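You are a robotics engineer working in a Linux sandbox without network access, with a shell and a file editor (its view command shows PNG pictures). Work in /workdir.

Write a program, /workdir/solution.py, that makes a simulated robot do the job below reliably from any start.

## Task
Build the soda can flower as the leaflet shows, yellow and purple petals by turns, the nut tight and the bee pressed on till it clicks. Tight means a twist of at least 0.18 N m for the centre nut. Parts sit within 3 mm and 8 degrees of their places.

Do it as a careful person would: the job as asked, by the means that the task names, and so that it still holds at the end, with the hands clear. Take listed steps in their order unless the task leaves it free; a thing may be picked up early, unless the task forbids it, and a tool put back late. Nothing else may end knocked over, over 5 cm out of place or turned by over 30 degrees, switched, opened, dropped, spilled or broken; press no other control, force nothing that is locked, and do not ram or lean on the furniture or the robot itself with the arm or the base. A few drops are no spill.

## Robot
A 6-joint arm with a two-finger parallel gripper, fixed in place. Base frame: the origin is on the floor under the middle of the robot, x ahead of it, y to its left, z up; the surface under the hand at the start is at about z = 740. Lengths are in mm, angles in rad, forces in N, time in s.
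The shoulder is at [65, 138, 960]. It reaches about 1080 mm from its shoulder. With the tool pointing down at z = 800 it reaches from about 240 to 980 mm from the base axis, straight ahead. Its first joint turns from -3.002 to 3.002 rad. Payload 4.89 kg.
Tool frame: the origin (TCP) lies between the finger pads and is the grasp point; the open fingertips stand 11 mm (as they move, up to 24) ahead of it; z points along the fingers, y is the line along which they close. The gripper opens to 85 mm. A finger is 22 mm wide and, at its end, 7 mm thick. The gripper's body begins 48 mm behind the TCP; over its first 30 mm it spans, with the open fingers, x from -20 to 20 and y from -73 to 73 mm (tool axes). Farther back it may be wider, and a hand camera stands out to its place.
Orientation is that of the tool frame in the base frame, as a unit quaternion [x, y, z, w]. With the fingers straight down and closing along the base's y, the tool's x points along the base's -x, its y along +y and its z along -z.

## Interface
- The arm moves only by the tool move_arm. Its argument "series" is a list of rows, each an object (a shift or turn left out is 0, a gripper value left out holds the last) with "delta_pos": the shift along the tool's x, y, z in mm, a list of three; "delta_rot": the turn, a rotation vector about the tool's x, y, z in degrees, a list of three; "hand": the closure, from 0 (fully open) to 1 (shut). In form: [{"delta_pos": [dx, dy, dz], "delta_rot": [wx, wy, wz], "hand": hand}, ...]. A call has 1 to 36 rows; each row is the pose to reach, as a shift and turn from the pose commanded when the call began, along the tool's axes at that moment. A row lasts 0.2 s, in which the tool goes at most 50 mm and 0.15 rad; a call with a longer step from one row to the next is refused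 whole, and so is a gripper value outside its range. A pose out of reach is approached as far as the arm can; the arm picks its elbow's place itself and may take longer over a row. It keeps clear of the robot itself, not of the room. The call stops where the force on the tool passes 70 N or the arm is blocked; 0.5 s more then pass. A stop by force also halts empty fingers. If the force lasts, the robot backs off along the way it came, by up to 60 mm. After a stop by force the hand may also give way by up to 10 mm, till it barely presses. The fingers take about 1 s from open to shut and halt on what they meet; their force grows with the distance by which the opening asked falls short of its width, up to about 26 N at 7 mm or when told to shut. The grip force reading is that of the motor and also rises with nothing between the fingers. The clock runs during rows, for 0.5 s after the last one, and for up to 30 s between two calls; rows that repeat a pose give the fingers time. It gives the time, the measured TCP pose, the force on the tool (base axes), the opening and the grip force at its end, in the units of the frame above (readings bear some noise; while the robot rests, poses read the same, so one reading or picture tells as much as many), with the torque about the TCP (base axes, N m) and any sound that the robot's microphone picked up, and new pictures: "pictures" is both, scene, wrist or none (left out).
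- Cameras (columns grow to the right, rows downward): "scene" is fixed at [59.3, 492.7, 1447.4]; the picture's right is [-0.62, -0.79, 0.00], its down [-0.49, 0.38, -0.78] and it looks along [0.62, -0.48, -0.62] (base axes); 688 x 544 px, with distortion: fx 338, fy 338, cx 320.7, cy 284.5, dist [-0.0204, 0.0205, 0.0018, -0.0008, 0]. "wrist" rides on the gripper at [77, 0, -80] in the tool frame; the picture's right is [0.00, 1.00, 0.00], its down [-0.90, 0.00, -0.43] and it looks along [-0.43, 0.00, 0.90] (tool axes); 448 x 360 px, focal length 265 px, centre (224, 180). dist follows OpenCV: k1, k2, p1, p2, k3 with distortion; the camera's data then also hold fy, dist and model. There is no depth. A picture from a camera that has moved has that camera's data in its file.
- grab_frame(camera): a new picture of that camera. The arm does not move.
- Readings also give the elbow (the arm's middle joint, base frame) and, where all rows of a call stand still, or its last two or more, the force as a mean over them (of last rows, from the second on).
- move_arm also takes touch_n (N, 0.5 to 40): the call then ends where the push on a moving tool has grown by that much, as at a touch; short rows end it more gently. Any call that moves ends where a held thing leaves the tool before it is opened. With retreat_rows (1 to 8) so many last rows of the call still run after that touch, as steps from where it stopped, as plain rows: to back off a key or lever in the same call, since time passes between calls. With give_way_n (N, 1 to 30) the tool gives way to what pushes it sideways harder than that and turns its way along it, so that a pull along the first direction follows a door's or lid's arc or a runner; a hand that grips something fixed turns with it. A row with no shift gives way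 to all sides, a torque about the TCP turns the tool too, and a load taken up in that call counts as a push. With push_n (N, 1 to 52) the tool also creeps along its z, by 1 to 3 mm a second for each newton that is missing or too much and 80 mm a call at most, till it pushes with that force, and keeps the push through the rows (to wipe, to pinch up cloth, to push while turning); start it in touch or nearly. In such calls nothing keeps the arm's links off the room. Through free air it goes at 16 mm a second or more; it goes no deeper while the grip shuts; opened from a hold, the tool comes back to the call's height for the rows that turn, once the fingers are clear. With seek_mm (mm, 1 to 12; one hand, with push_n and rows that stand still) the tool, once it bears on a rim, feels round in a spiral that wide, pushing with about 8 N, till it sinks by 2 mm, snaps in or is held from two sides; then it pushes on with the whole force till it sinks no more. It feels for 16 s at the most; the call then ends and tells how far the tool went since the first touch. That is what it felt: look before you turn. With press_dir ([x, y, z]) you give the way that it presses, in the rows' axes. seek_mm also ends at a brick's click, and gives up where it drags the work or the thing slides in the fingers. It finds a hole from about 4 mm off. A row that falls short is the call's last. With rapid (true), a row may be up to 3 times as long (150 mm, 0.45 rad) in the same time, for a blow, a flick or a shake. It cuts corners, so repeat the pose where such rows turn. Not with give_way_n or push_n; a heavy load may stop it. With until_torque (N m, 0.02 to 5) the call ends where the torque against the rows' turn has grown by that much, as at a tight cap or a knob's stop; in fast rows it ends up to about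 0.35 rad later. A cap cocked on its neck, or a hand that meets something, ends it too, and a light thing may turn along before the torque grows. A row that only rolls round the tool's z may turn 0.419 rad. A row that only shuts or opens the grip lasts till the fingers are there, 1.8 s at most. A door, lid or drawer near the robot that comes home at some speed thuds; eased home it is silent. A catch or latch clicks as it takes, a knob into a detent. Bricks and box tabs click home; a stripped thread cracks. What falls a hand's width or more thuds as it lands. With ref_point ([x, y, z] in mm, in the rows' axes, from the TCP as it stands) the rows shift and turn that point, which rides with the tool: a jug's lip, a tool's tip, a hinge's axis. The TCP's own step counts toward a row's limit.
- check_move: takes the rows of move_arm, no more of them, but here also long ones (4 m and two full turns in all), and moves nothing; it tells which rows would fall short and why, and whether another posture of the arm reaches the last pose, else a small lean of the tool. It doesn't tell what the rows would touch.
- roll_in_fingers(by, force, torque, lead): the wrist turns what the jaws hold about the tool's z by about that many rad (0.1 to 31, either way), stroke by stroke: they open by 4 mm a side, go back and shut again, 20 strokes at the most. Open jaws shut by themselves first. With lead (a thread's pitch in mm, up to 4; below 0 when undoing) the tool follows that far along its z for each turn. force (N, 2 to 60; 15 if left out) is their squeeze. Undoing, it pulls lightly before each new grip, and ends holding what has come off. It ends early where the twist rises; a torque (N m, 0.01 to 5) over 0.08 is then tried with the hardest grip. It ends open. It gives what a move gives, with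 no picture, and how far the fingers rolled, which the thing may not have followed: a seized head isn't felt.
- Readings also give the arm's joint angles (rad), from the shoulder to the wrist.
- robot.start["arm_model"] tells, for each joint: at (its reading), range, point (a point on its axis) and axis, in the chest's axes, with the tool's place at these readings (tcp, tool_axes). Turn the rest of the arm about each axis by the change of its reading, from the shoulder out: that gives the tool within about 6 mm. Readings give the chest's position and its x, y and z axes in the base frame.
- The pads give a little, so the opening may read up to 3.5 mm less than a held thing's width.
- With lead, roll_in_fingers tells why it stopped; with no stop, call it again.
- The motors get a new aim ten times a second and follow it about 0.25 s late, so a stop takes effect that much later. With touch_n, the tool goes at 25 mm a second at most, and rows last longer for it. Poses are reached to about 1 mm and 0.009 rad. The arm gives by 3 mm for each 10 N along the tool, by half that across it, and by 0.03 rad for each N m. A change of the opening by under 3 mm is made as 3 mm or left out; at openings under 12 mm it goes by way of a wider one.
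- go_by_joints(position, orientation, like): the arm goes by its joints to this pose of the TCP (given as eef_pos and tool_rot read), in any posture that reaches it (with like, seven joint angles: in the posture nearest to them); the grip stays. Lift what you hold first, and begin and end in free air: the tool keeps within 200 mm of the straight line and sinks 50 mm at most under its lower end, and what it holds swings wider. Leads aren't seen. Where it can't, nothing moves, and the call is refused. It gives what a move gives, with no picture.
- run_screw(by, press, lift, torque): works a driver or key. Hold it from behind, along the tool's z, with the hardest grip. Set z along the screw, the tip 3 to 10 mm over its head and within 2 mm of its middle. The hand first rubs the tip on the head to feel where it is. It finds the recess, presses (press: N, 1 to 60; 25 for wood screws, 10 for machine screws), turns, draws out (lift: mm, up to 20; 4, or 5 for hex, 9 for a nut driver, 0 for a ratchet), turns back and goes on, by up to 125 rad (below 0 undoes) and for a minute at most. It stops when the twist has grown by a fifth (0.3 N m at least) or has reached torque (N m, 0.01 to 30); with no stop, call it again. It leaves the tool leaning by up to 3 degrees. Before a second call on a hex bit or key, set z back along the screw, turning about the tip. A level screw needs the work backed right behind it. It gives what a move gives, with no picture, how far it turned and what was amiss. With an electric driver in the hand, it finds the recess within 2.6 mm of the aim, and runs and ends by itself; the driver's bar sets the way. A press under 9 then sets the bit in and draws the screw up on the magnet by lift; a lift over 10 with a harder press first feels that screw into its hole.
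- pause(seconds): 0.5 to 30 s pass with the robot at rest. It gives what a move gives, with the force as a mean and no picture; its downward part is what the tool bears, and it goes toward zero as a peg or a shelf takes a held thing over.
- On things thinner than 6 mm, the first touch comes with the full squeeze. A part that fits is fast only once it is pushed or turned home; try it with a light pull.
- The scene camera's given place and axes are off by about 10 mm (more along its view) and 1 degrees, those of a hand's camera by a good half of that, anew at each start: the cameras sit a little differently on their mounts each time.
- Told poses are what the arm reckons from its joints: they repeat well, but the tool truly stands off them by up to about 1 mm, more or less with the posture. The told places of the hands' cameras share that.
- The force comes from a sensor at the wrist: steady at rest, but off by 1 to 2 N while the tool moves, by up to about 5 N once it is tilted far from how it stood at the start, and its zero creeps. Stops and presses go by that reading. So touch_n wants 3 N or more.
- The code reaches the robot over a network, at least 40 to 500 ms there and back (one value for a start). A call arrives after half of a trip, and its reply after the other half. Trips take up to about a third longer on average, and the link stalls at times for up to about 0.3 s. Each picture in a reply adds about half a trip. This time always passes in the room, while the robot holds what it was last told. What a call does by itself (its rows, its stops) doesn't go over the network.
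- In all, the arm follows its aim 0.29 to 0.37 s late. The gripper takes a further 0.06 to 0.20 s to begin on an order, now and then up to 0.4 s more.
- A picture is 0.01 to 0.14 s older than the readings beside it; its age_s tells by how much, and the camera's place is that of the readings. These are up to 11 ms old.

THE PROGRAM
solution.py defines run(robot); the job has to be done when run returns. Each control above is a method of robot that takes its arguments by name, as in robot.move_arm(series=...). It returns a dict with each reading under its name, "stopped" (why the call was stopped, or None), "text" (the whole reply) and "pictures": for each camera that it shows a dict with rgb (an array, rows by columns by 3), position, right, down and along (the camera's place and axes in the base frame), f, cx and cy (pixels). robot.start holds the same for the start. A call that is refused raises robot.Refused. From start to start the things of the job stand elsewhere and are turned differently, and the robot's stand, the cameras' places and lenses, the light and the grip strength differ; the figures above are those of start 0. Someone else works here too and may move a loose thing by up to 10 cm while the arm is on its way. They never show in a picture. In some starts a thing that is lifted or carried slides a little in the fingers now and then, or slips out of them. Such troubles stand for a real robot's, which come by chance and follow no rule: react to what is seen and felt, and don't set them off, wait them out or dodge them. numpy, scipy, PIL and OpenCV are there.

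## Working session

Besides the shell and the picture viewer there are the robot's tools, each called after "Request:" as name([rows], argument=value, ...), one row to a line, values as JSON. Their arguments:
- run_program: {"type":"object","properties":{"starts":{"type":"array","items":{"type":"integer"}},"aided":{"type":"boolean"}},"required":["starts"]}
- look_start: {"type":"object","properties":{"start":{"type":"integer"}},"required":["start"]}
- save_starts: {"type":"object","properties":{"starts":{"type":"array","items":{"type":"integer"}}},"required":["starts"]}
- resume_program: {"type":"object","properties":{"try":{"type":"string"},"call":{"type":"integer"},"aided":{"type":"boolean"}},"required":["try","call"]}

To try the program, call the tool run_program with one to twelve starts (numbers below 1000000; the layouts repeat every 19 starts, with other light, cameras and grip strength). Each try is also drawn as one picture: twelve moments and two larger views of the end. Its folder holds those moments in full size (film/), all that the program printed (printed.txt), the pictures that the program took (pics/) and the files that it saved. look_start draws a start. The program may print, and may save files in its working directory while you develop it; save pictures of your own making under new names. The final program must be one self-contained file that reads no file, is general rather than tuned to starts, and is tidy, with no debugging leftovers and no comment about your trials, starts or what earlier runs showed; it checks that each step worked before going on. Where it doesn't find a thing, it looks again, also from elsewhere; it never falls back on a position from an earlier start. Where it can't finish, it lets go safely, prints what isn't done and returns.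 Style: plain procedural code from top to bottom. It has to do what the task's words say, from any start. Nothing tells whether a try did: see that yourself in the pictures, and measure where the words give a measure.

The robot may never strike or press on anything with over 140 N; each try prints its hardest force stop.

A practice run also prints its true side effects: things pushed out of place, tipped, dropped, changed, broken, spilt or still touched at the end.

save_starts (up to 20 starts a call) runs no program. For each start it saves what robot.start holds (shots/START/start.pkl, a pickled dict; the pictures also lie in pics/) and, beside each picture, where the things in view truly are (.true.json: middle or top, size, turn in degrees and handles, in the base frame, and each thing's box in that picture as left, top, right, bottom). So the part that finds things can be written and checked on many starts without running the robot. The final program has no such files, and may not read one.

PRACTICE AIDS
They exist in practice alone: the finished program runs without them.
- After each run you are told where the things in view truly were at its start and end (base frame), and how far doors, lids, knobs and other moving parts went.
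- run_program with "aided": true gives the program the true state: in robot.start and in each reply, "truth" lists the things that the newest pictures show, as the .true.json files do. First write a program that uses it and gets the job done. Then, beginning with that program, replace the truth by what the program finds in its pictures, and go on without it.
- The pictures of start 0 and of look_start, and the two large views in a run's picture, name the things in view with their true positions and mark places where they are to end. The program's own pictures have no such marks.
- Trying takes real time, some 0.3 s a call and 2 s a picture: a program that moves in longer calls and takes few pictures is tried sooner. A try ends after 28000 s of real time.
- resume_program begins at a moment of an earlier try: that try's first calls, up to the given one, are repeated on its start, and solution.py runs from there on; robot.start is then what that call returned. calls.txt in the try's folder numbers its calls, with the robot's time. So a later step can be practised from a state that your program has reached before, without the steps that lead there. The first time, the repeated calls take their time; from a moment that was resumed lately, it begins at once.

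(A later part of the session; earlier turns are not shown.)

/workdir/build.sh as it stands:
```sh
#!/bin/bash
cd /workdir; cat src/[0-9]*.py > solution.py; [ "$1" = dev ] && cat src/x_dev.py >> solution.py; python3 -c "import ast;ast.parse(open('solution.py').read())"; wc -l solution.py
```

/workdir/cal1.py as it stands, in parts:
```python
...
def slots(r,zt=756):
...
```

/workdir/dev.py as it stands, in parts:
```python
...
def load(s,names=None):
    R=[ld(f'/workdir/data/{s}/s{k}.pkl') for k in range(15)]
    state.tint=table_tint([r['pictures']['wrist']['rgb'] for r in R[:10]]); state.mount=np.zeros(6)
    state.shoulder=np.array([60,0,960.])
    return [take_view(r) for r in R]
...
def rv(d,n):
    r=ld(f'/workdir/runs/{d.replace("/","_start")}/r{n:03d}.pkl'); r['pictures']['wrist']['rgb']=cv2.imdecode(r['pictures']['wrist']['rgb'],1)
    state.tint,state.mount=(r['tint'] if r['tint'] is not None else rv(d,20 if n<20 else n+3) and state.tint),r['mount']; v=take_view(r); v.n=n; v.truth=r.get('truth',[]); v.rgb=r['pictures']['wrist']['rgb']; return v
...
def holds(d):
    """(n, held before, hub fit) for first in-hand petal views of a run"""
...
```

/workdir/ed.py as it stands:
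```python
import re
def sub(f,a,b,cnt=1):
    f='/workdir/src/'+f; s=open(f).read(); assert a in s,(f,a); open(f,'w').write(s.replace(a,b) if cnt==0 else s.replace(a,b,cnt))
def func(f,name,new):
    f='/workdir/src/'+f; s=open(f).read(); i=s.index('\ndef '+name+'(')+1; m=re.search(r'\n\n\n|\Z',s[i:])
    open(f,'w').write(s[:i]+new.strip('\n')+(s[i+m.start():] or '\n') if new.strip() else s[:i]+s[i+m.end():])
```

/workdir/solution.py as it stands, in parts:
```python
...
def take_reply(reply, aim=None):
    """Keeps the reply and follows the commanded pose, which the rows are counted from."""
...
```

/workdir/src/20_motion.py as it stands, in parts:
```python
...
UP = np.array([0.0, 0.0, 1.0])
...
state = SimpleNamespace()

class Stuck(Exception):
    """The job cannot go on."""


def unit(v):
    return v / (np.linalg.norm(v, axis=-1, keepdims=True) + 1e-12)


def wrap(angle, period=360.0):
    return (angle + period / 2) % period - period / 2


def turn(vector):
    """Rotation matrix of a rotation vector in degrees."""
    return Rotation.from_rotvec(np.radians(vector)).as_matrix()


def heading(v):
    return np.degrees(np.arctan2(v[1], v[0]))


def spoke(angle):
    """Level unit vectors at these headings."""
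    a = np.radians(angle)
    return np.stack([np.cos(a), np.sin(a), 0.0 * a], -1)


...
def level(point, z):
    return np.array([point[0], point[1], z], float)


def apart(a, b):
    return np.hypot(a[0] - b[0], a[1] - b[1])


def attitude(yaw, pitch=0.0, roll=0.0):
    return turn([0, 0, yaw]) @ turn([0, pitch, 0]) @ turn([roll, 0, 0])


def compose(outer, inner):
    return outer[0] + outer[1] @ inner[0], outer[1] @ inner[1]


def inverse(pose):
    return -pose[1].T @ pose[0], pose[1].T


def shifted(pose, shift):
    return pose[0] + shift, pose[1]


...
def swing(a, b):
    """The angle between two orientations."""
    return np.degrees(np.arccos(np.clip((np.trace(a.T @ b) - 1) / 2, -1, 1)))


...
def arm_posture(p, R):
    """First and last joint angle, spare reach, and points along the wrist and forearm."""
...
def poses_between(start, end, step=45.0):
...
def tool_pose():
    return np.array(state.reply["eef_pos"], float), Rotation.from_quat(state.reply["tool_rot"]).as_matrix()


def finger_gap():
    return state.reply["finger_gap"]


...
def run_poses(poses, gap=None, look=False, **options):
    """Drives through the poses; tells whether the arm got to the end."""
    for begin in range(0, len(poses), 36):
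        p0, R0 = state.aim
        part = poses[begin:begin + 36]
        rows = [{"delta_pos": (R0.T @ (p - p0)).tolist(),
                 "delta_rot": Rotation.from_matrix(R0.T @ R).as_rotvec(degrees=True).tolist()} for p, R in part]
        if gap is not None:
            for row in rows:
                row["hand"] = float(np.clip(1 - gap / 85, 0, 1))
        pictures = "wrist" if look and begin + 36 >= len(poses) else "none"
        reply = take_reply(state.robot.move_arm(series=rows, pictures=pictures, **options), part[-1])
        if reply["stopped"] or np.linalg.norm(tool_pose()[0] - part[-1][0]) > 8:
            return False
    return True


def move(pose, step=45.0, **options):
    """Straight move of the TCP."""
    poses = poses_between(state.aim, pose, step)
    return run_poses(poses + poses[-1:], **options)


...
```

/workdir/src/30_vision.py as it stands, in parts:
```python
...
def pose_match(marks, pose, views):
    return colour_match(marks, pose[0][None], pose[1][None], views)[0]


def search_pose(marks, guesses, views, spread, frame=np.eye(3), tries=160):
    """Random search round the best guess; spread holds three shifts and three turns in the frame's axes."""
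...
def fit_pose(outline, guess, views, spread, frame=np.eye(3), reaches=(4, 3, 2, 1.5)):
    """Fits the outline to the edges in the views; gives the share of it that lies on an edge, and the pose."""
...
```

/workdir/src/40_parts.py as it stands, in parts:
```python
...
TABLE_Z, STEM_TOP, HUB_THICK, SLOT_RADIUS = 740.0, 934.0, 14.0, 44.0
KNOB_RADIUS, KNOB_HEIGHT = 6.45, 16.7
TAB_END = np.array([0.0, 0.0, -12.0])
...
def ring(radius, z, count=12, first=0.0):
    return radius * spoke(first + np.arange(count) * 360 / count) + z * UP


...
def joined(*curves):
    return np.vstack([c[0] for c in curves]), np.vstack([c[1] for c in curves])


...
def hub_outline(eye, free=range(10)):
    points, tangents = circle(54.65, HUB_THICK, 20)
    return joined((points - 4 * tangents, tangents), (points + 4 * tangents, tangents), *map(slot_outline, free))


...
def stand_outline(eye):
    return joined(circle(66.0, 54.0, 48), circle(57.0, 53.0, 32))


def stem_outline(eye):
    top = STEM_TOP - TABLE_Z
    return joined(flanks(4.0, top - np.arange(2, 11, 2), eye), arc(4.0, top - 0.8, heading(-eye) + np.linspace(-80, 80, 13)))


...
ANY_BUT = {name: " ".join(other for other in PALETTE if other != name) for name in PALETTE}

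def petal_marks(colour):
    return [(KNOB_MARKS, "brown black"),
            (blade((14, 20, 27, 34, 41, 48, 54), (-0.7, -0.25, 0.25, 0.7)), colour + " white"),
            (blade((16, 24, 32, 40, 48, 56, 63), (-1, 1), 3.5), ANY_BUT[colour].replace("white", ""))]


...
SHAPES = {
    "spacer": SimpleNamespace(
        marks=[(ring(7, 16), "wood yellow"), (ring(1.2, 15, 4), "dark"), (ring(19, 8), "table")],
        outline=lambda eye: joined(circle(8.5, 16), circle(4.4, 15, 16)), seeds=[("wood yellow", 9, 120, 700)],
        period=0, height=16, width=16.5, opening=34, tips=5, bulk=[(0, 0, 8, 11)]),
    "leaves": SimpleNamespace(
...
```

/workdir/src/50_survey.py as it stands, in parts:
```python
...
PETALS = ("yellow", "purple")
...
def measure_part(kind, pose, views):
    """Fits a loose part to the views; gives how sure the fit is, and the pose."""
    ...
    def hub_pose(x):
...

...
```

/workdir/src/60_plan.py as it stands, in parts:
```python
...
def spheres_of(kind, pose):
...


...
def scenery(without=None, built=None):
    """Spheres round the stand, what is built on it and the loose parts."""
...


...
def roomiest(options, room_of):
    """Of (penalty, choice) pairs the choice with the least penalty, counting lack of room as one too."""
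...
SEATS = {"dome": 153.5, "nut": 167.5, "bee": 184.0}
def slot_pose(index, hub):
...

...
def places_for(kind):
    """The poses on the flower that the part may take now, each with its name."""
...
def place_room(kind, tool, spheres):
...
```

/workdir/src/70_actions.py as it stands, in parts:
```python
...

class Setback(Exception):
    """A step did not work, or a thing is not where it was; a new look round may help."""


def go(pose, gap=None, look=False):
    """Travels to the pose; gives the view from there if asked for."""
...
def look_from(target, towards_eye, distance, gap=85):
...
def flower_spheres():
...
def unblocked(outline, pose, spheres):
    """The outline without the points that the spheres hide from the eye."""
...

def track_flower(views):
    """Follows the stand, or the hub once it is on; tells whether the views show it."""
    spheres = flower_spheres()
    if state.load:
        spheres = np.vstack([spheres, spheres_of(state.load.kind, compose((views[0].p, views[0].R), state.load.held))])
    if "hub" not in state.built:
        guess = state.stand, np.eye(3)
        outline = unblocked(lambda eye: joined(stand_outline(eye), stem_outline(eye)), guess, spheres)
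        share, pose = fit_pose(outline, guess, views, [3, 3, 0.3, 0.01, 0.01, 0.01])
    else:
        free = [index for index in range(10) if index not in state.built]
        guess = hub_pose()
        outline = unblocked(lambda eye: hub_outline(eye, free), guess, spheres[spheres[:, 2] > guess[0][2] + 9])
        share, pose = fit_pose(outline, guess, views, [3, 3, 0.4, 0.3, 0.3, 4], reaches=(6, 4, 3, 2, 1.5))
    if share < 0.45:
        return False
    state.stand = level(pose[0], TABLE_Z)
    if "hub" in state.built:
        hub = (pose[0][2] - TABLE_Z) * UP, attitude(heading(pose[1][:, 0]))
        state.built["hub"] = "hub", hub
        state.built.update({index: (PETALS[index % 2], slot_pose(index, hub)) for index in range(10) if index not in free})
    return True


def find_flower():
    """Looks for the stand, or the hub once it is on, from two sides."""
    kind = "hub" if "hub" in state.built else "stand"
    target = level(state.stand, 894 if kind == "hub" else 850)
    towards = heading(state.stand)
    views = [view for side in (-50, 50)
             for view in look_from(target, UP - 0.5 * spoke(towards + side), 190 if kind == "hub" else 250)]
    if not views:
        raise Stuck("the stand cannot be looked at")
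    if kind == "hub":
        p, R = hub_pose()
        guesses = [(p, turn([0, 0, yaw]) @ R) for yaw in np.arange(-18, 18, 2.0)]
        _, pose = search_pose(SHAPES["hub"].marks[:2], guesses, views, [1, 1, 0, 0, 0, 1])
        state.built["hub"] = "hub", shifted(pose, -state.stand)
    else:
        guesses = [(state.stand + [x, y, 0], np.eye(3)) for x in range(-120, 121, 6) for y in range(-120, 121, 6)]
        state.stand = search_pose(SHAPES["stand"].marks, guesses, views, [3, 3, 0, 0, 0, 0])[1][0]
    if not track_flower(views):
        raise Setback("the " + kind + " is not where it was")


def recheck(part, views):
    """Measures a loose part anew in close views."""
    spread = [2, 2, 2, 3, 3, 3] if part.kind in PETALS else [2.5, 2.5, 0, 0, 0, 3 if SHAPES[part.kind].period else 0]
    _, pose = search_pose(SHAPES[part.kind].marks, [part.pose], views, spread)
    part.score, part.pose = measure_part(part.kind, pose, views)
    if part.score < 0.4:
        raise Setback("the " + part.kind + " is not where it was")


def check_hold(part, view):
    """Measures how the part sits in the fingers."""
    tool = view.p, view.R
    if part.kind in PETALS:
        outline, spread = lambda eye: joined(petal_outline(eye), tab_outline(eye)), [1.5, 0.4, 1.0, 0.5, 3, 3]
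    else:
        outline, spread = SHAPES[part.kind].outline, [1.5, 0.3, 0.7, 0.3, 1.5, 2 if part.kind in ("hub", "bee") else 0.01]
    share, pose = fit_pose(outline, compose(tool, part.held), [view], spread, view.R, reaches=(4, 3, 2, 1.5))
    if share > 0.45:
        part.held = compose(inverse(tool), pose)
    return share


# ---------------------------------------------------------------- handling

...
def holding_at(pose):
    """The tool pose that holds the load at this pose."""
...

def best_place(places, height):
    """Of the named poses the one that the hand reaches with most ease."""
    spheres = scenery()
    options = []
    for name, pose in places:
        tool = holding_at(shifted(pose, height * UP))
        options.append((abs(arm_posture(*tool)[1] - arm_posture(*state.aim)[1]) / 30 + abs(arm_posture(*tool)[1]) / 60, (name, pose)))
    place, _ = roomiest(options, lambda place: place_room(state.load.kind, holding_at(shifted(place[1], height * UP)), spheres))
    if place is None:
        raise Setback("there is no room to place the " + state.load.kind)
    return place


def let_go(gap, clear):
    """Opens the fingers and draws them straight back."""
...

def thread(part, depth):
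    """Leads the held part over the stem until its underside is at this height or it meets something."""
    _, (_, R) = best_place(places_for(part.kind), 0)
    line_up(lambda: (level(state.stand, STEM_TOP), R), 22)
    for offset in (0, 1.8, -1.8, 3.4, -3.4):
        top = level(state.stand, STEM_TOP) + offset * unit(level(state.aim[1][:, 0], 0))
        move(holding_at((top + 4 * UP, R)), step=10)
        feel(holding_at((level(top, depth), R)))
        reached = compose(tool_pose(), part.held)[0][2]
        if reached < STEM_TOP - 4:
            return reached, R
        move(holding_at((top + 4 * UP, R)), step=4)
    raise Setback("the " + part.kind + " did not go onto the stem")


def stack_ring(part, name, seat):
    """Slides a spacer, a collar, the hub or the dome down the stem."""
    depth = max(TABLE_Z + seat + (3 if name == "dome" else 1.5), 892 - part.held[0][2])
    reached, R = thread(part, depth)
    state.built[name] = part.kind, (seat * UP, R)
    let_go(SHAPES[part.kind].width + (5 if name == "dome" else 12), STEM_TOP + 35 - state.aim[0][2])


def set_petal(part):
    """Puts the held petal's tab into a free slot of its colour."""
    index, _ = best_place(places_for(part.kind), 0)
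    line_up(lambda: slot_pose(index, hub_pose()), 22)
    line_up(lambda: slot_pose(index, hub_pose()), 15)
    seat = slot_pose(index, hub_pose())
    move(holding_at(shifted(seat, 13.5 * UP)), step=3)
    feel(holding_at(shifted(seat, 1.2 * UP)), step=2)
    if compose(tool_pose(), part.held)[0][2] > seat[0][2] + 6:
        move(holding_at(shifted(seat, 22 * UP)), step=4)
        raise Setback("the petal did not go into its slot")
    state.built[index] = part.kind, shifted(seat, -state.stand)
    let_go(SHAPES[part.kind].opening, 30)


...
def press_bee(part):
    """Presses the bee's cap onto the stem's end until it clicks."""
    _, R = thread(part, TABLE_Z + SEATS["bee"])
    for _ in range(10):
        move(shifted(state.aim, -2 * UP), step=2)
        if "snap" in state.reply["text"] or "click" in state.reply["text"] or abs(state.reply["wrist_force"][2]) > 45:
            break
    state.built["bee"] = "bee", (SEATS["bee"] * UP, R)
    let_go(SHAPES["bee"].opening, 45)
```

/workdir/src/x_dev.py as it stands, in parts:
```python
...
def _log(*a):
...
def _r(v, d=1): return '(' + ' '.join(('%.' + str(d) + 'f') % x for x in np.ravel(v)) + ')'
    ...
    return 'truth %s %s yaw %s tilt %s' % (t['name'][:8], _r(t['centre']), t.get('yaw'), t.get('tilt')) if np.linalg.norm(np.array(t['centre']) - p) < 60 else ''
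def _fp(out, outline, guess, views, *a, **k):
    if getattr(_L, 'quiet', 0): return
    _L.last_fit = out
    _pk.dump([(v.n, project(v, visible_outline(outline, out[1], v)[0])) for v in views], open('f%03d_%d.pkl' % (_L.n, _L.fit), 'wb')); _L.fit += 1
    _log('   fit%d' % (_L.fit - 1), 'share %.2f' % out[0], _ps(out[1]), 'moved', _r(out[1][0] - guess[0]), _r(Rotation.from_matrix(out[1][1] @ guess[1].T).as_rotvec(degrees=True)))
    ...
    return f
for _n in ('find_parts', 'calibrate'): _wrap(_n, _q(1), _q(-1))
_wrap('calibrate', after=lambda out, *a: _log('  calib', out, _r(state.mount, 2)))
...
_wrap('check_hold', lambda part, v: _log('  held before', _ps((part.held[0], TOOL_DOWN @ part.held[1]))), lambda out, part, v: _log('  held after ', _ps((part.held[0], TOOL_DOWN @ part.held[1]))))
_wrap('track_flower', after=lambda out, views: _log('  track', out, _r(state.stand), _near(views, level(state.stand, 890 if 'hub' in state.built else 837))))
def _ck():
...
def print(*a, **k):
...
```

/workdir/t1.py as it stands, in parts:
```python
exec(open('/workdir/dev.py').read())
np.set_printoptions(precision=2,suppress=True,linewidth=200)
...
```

```bash
cd /workdir && python3 - <<'E'
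import sys; sys.path.insert(0,'/workdir')
from ed import *
M='20_motion.py'
sub(M,'''class Stuck(Exception):
    """The job cannot go on."""
''','''class Stuck(Exception):
    """The job cannot go on."""


class Setback(Exception):
    """A step did not work, or a thing is not where it was; a new look round may help."""
''')
func(M,'feel','''
def feel(pose, step=4.5, force=4):
    """Slow straight move that ends at a touch; tells whether it met nothing."""
    return run_poses(poses_between(state.aim, pose, step), touch_n=force)


def settle(pose, point):
    """Brings a point that rides with the tool exactly over its place; the joints stick, so they are eased off and back."""
    move(pose, step=8)
    for attempt in range(10):
        p, R = tool_pose()
        error = level(p + R @ point - pose[0] - pose[1] @ point, 0)
        if np.linalg.norm(error) < 0.28 + 0.02 * attempt:
            break
        run_poses([shifted(pose, (2 + 0.4 * attempt) * unit(error) + 1.5 * UP), pose, pose])
''')
sub(M,'''        if reply["stopped"] or np.linalg.norm(tool_pose()[0] - part[-1][0]) > 8:''','''        if state.load and "left the tool" in (reply["stopped"] or ""):
            raise Setback("the " + state.load.kind + " slipped out of the fingers")
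        if reply["stopped"] or np.linalg.norm(tool_pose()[0] - part[-1][0]) > 8:''')
A='70_actions.py'
sub(A,'''class Setback(Exception):
    """A step did not work, or a thing is not where it was; a new look round may help."""


''','')
func(A,'track_flower','''
def in_the_way(view):
    """Spheres round all that may hide a part of the flower in this view."""
    held = [spheres_of(state.load.kind, compose((view.p, view.R), state.load.held))] if state.load else []
    return np.vstack([flower_spheres(), *held])


def track_stand(views):
    """Follows the pot and its stem; tells whether the views show them."""
    guess = state.stand, np.eye(3)
    outline = unblocked(lambda eye: joined(stand_outline(eye), stem_outline(eye)), guess, in_the_way(views[0]))
    share, pose = fit_pose(outline, guess, views, [3, 3, 0.3, 0.01, 0.01, 0.01])
    if share > 0.45:
        state.stand = level(pose[0], TABLE_Z)
    return share > 0.45


def track_hub(views):
    """Follows the hub on the stem, and the petals with it; tells whether the views show it."""
    free = [index for index in range(10) if index not in state.built]
    p, R = hub_pose()
    spheres = in_the_way(views[0])
    fits = []
    for yaw in (0, -4, 4, -8, 8, -12, 12, -16, 16):
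        guess = p, turn([0, 0, yaw]) @ R
        outline = unblocked(lambda eye: hub_outline(eye, free), guess, spheres[spheres[:, 2] > p[2] + 9])
        share, pose = fit_pose(outline, guess, views, [3, 3, 0.8, 0.3, 0.3, 3], reaches=(5, 3, 2, 1.5))
        fits.append((share * pose_match(hub_marks(free), pose, views), pose))
    score, pose = max(fits, key=lambda fit: fit[0])
    if score > 0.35:
        state.stand = level(pose[0], TABLE_Z)
        hub = (pose[0][2] - TABLE_Z) * UP, attitude(heading(pose[1][:, 0]))
        state.built["hub"] = "hub", hub
        state.built.update({index: (PETALS[index % 2], slot_pose(index, hub)) for index in range(10) if index not in free})
    return score > 0.35


def track_flower(views):
    return track_hub(views) if "hub" in state.built else track_stand(views)


def stem_top(view):
    """Where the stem's end is, by a view from above."""
    share, pose = fit_pose(stem_outline, (state.stand, np.eye(3)), [view], [1, 1, 0.01, 0.01, 0.01, 0.01], reaches=(3, 2, 1.5))
    return level(pose[0] if share > 0.55 and apart(pose[0], state.stand) < 1.8 else state.stand, STEM_TOP)
''')
func(A,'find_flower','''
def find_flower():
    """Looks for the stand, or the hub once it is on, from two sides."""
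    kind = "hub" if "hub" in state.built else "stand"
    target = level(state.stand, 894 if kind == "hub" else 850)
    towards = heading(state.stand)
    views = [view for side in (-50, 50)
             for view in look_from(target, UP - 0.5 * spoke(towards + side), 190 if kind == "hub" else 250)]
    if not views:
        raise Stuck("the stand cannot be looked at")
    if not track_flower(views):
        guesses = [(state.stand + [x, y, 0], np.eye(3)) for x in range(-120, 121, 6) for y in range(-120, 121, 6)]
        state.stand = search_pose(SHAPES["stand"].marks, guesses, views, [3, 3, 0, 0, 0, 0])[1][0]
        if not track_flower(views):
            raise Setback("the " + kind + " is not where it was")
    return views
''')
func(A,'recheck','''
def recheck(part, views):
    """Measures a loose part anew in close views."""
    marks = SHAPES[part.kind].marks
    spread = [2, 2, 2, 3, 3, 3] if part.kind in PETALS else [2.5, 2.5, 0, 0, 0, 3 if SHAPES[part.kind].period else 0]
    guesses = part.pose, search_pose(marks, [part.pose], views, spread)[1]
    part.score, part.pose = max((measure_part(part.kind, guess, views) for guess in guesses), key=lambda fit: fit[0])
    if part.score < 0.4 or pose_match(marks, part.pose, views[-1:]) < 0.5:
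        raise Setback("the " + part.kind + " is not where it was")
''')
func(A,'check_hold','''
def check_hold(part, view):
    """Measures how the part sits in the fingers; tells whether that is about how it was gripped."""
    tool = view.p, view.R
    if part.kind in PETALS:
        outline, spread = held_petal_outline, [1.5, 0.4, 1.0, 0.5, 3, 3]
    else:
        outline, spread = SHAPES[part.kind].outline, [1.5, 0.3, 0.7, 0.3, 1.5, 2 if SHAPES[part.kind].period else 0.01]
    guess = compose(tool, part.held)
    share, pose = fit_pose(outline, guess, [view], spread, view.R)
    if share > 0.45:
        part.held = compose(inverse(tool), pose)
    return share > 0.45 and np.linalg.norm(pose[0] - guess[0]) < 2 and swing(pose[1], guess[1]) < 5
''')
func(A,'line_up','''
def line_up(pose):
    """Holds the load at this pose and looks at it and the flower."""
    part = state.load
    view = go(holding_at(pose), look=True)
    if abs(finger_gap() - SHAPES[part.kind].width) > 2.5 or not check_hold(part, view):
        raise Setback("the " + part.kind + " has slid in the fingers")
    if not track_flower([view]):
        raise Setback("the flower is not where it was")
    return view
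''')
func(A,'thread','''
def thread(part, depth):
    """Leads the held part over the stem until its underside is at this height or it meets something."""
    _, (_, R) = best_place(places_for(part.kind), 0)
    ahead, aside = (unit(level(holding_at((UP, R))[1][:, axis], 0)) for axis in (0, 1))
    for offset in (0 * ahead, 0 * ahead, ahead, -ahead, aside, -aside):
        back = 62 if part.kind in ("leaves", "calyx", "hub") else 40
        top = stem_top(line_up((level(state.stand, STEM_TOP + 22) - back * ahead, R))) + offset
        move(holding_at((top + 14 * UP, R)))
        settle(holding_at((top + 3 * UP, R)), part.held[0])
        feel(holding_at((top - 6 * UP, R)), step=3, force=7)
        if compose(tool_pose(), part.held)[0][2] < STEM_TOP - 4:
            feel(holding_at((level(top, depth), R)), force=6)
            return R
        move(holding_at((top + 14 * UP, R)), step=5)
    raise Setback("the " + part.kind + " did not go onto the stem")
''')
sub(A,"    reached, R = thread(part, depth)","    R = thread(part, depth)")
sub(A,'''    _, R = thread(part, TABLE_Z + SEATS["bee"])''','''    R = thread(part, TABLE_Z + SEATS["bee"])''')
func(A,'set_petal','''
def set_petal(part):
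    """Puts the held petal's tab into a free slot of its colour."""
    index, _ = best_place(places_for(part.kind), 0, imbalance)
    for height in (24, 16):
        line_up(shifted(slot_pose(index, hub_pose()), height * UP))
    seat = slot_pose(index, hub_pose())
    settle(holding_at(shifted(seat, 13.5 * UP)), part.held[0] + part.held[1] @ TAB_END)
    move(holding_at(shifted(seat, 10 * UP)), step=1.5)
    state.built[index] = part.kind, shifted(seat, -state.stand)
    let_go(SHAPES[part.kind].opening, 30)
''')
func(A,'best_place','''
def imbalance(index):
    """How lopsided the hub is loaded with one more petal in this slot."""
    return np.linalg.norm(sum(spoke(36 * slot) for slot in range(10) if slot == index or slot in state.built))


def best_place(places, height, drawback=lambda name: 0.0):
    """Of the named poses the one that the hand reaches with most ease."""
    spheres = scenery()
    options = []
    for name, pose in places:
        last = arm_posture(*holding_at(shifted(pose, height * UP)))[1]
        options.append((abs(last - arm_posture(*state.aim)[1]) / 30 + abs(last) / 60 + 30 * drawback(name), (name, pose)))
    place, _ = roomiest(options, lambda place: place_room(state.load.kind, holding_at(shifted(place[1], height * UP)), spheres))
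    if place is None:
        raise Setback("there is no room to place the " + state.load.kind)
    return place
''')
sub('40_parts.py','''def petal_marks(colour):''','''def hub_marks(free):
    """The hub's colours on the stem, with knobs in all but the free slots."""
    mouths = [(SLOT_RADIUS + r) * spoke(36 * index) + (HUB_THICK - 0.5) * UP + s * spoke(36 * index + 90)
              for index in free for r in (-3, 0, 3) for s in (-1.5, 1.5)]
    knobs = [point + SLOT_RADIUS * spoke(36 * index) + HUB_THICK * UP for index in range(10) if index not in free
             for point in ring(4.5, KNOB_HEIGHT - 1, 6)]
    return [(np.array(mouths + knobs), ANY_BUT["wood"] + " dark")]


def petal_marks(colour):''')
E
sed -i "s/_wrap('track_flower', after/_wrap('stem_top', after=lambda out, v: _log('  stem', _r(out - state.stand)))\n_wrap('track_flower', after/; s/^def _fp(out, outline, guess, views, \*a, \*\*k):/def _fp(out, outline, guess, views, *a, **k):/; s/for _n in ('find_parts', 'calibrate'): _wrap/for _n in ('find_parts', 'calibrate', 'track_hub'): _wrap/" src/x_dev.py
sed -i "s/_log('  track', out, _r(state.stand),/_log('  track', out, _ps(hub_pose()) if 'hub' in state.built else _r(state.stand),/" src/x_dev.py
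cat > t10.py <<'E'
exec(open('/workdir/dev.py').read())
# replay track_hub on old line-up views
for d in ['018/8','019/6','019/15']:
  import os
  cks=sorted(glob.glob(f'runs/{d.replace("/","_start")}/ck*.pkl'))
  H=[h for h in holds(d) if h[0] in PETALS]
  for kind,n,held,hub in H[:10]:
    ck=[c for c in cks if int(c[-7:-4])<n][-1]; vars(state).update(pickle.load(open(ck,'rb'))); v=rv(d,n)
    state.load=SimpleNamespace(kind=kind,held=held); t=time.time()
    free=[i for i in range(10) if i not in state.built]; ok=track_hub([v]); p,R=hub_pose()
    T=[t['yaw'] for t in v.truth if 'hub' in t['name']]
    print(ok,'%.2f'%pose_match(hub_marks(free),(p,R),[v]),'%.1f'%wrap(heading(R[:,0])-T[0],36),'%.1f'%wrap(heading(hub[1][:,0])-T[0],36),end=' | ')
  print(time.time()-t)
E
python3 t10.py
```

```text
True 0.95 -0.2 -0.2 | True 0.97 -0.1 -0.1 | True 0.97 0.4 0.4 | True 0.97 -0.3 -0.3 | True 0.92 0.2 0.2 | True 0.92 -0.1 -0.2 | True 0.90 0.6 0.6 | True 0.92 -0.1 0.0 | True 0.97 0.1 0.2 | True 0.90 0.6 0.6 | 0.05207014083862305
True 0.98 0.3 0.2 | True 0.97 -0.2 -0.3 | True 0.97 -0.4 -0.4 | True 0.95 0.1 0.2 | True 0.97 0.3 0.4 | True 0.87 0.0 0.1 | True 0.77 0.5 0.5 | True 0.79 0.4 0.1 | True 0.77 0.4 7.5 | True 0.69 0.4 7.9 | 0.04156756401062012
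True 0.95 0.3 0.3 | True 0.98 0.3 0.3 | True 0.97 0.5 0.4 | True 0.98 0.3 0.3 | True 1.00 -0.4 -0.4 | True 0.97 -0.4 -0.4 | True 0.89 -0.1 4.2 | True 0.73 -0.2 5.0 | True 0.73 -1.3 4.9 | True 0.63 6.3 8.5 | 0.04300880432128906
```

```bash
cd /workdir && cat > src/x_exp3.py <<'E'

def _petals(rep):
    return ' '.join('%s%d:%d/%d' % (t['name'][0], t['yaw'], t['centre'][2], t['tilt']) for t in rep.get('truth', []) if 'petal' in t['name'] and t['centre'][2] > 780)
def _poll(tag, rep=None):
    rep = rep or state.robot.r.grab_frame(camera='wrist')
    _log('   POLL', tag, rep.get('time_s'), _petals(rep), *[l for l in rep['text'].split('\n') if l.startswith('heard')], [(t['centre'], t['yaw'], t['tilt']) for t in rep['truth'] if 'hub' in t['name']])
_S = int(_os.getcwd().split('start')[-1])
_V = {8: 2, 6: 2, 12: 2, 13: 2, 4: 5, 15: 5, 0: 5, 3: 11, 16: 11, 1: 11, 2: 0.3, 10: 0.3}[_S]
def set_petal(part):
    index, _ = best_place(places_for(part.kind), 0, imbalance)
    for height in (24, 16):
        line_up(shifted(slot_pose(index, hub_pose()), height * UP))
    _poll('pre', state.reply)
    seat = slot_pose(index, hub_pose())
    settle(holding_at(shifted(seat, 13.5 * UP)), part.held[0] + part.held[1] @ TAB_END)
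    F0 = np.array(state.reply['wrist_force'])
    if _V < 10: move(holding_at(shifted(seat, (12 - _V) * UP)), step=1.5)
    else:
        move(holding_at(shifted(seat, 6 * UP)), step=1.5)
        move(holding_at(compose(seat, (np.array([0.4, 0, 0.9]), attitude(0, 4)))), step=1.5)
    rel = compose(inverse(seat), compose(tool_pose(), part.held))
    _log('VARIANT', _V, 's%d' % index, _r(rel[0] + rel[1] @ TAB_END), 'F', _r(seat[1].T @ (state.reply['wrist_force'] - F0)))
    state.built[index] = part.kind, shifted(seat, -state.stand)
    _poll('in')
    let_go(18, 30); _poll('up', state.reply)
    take_reply(state.robot.pause(seconds=2), state.aim); _poll('wait')
E
./build.sh dev; cat src/x_exp3.py >> solution.py
```

```text
1469 solution.py
```

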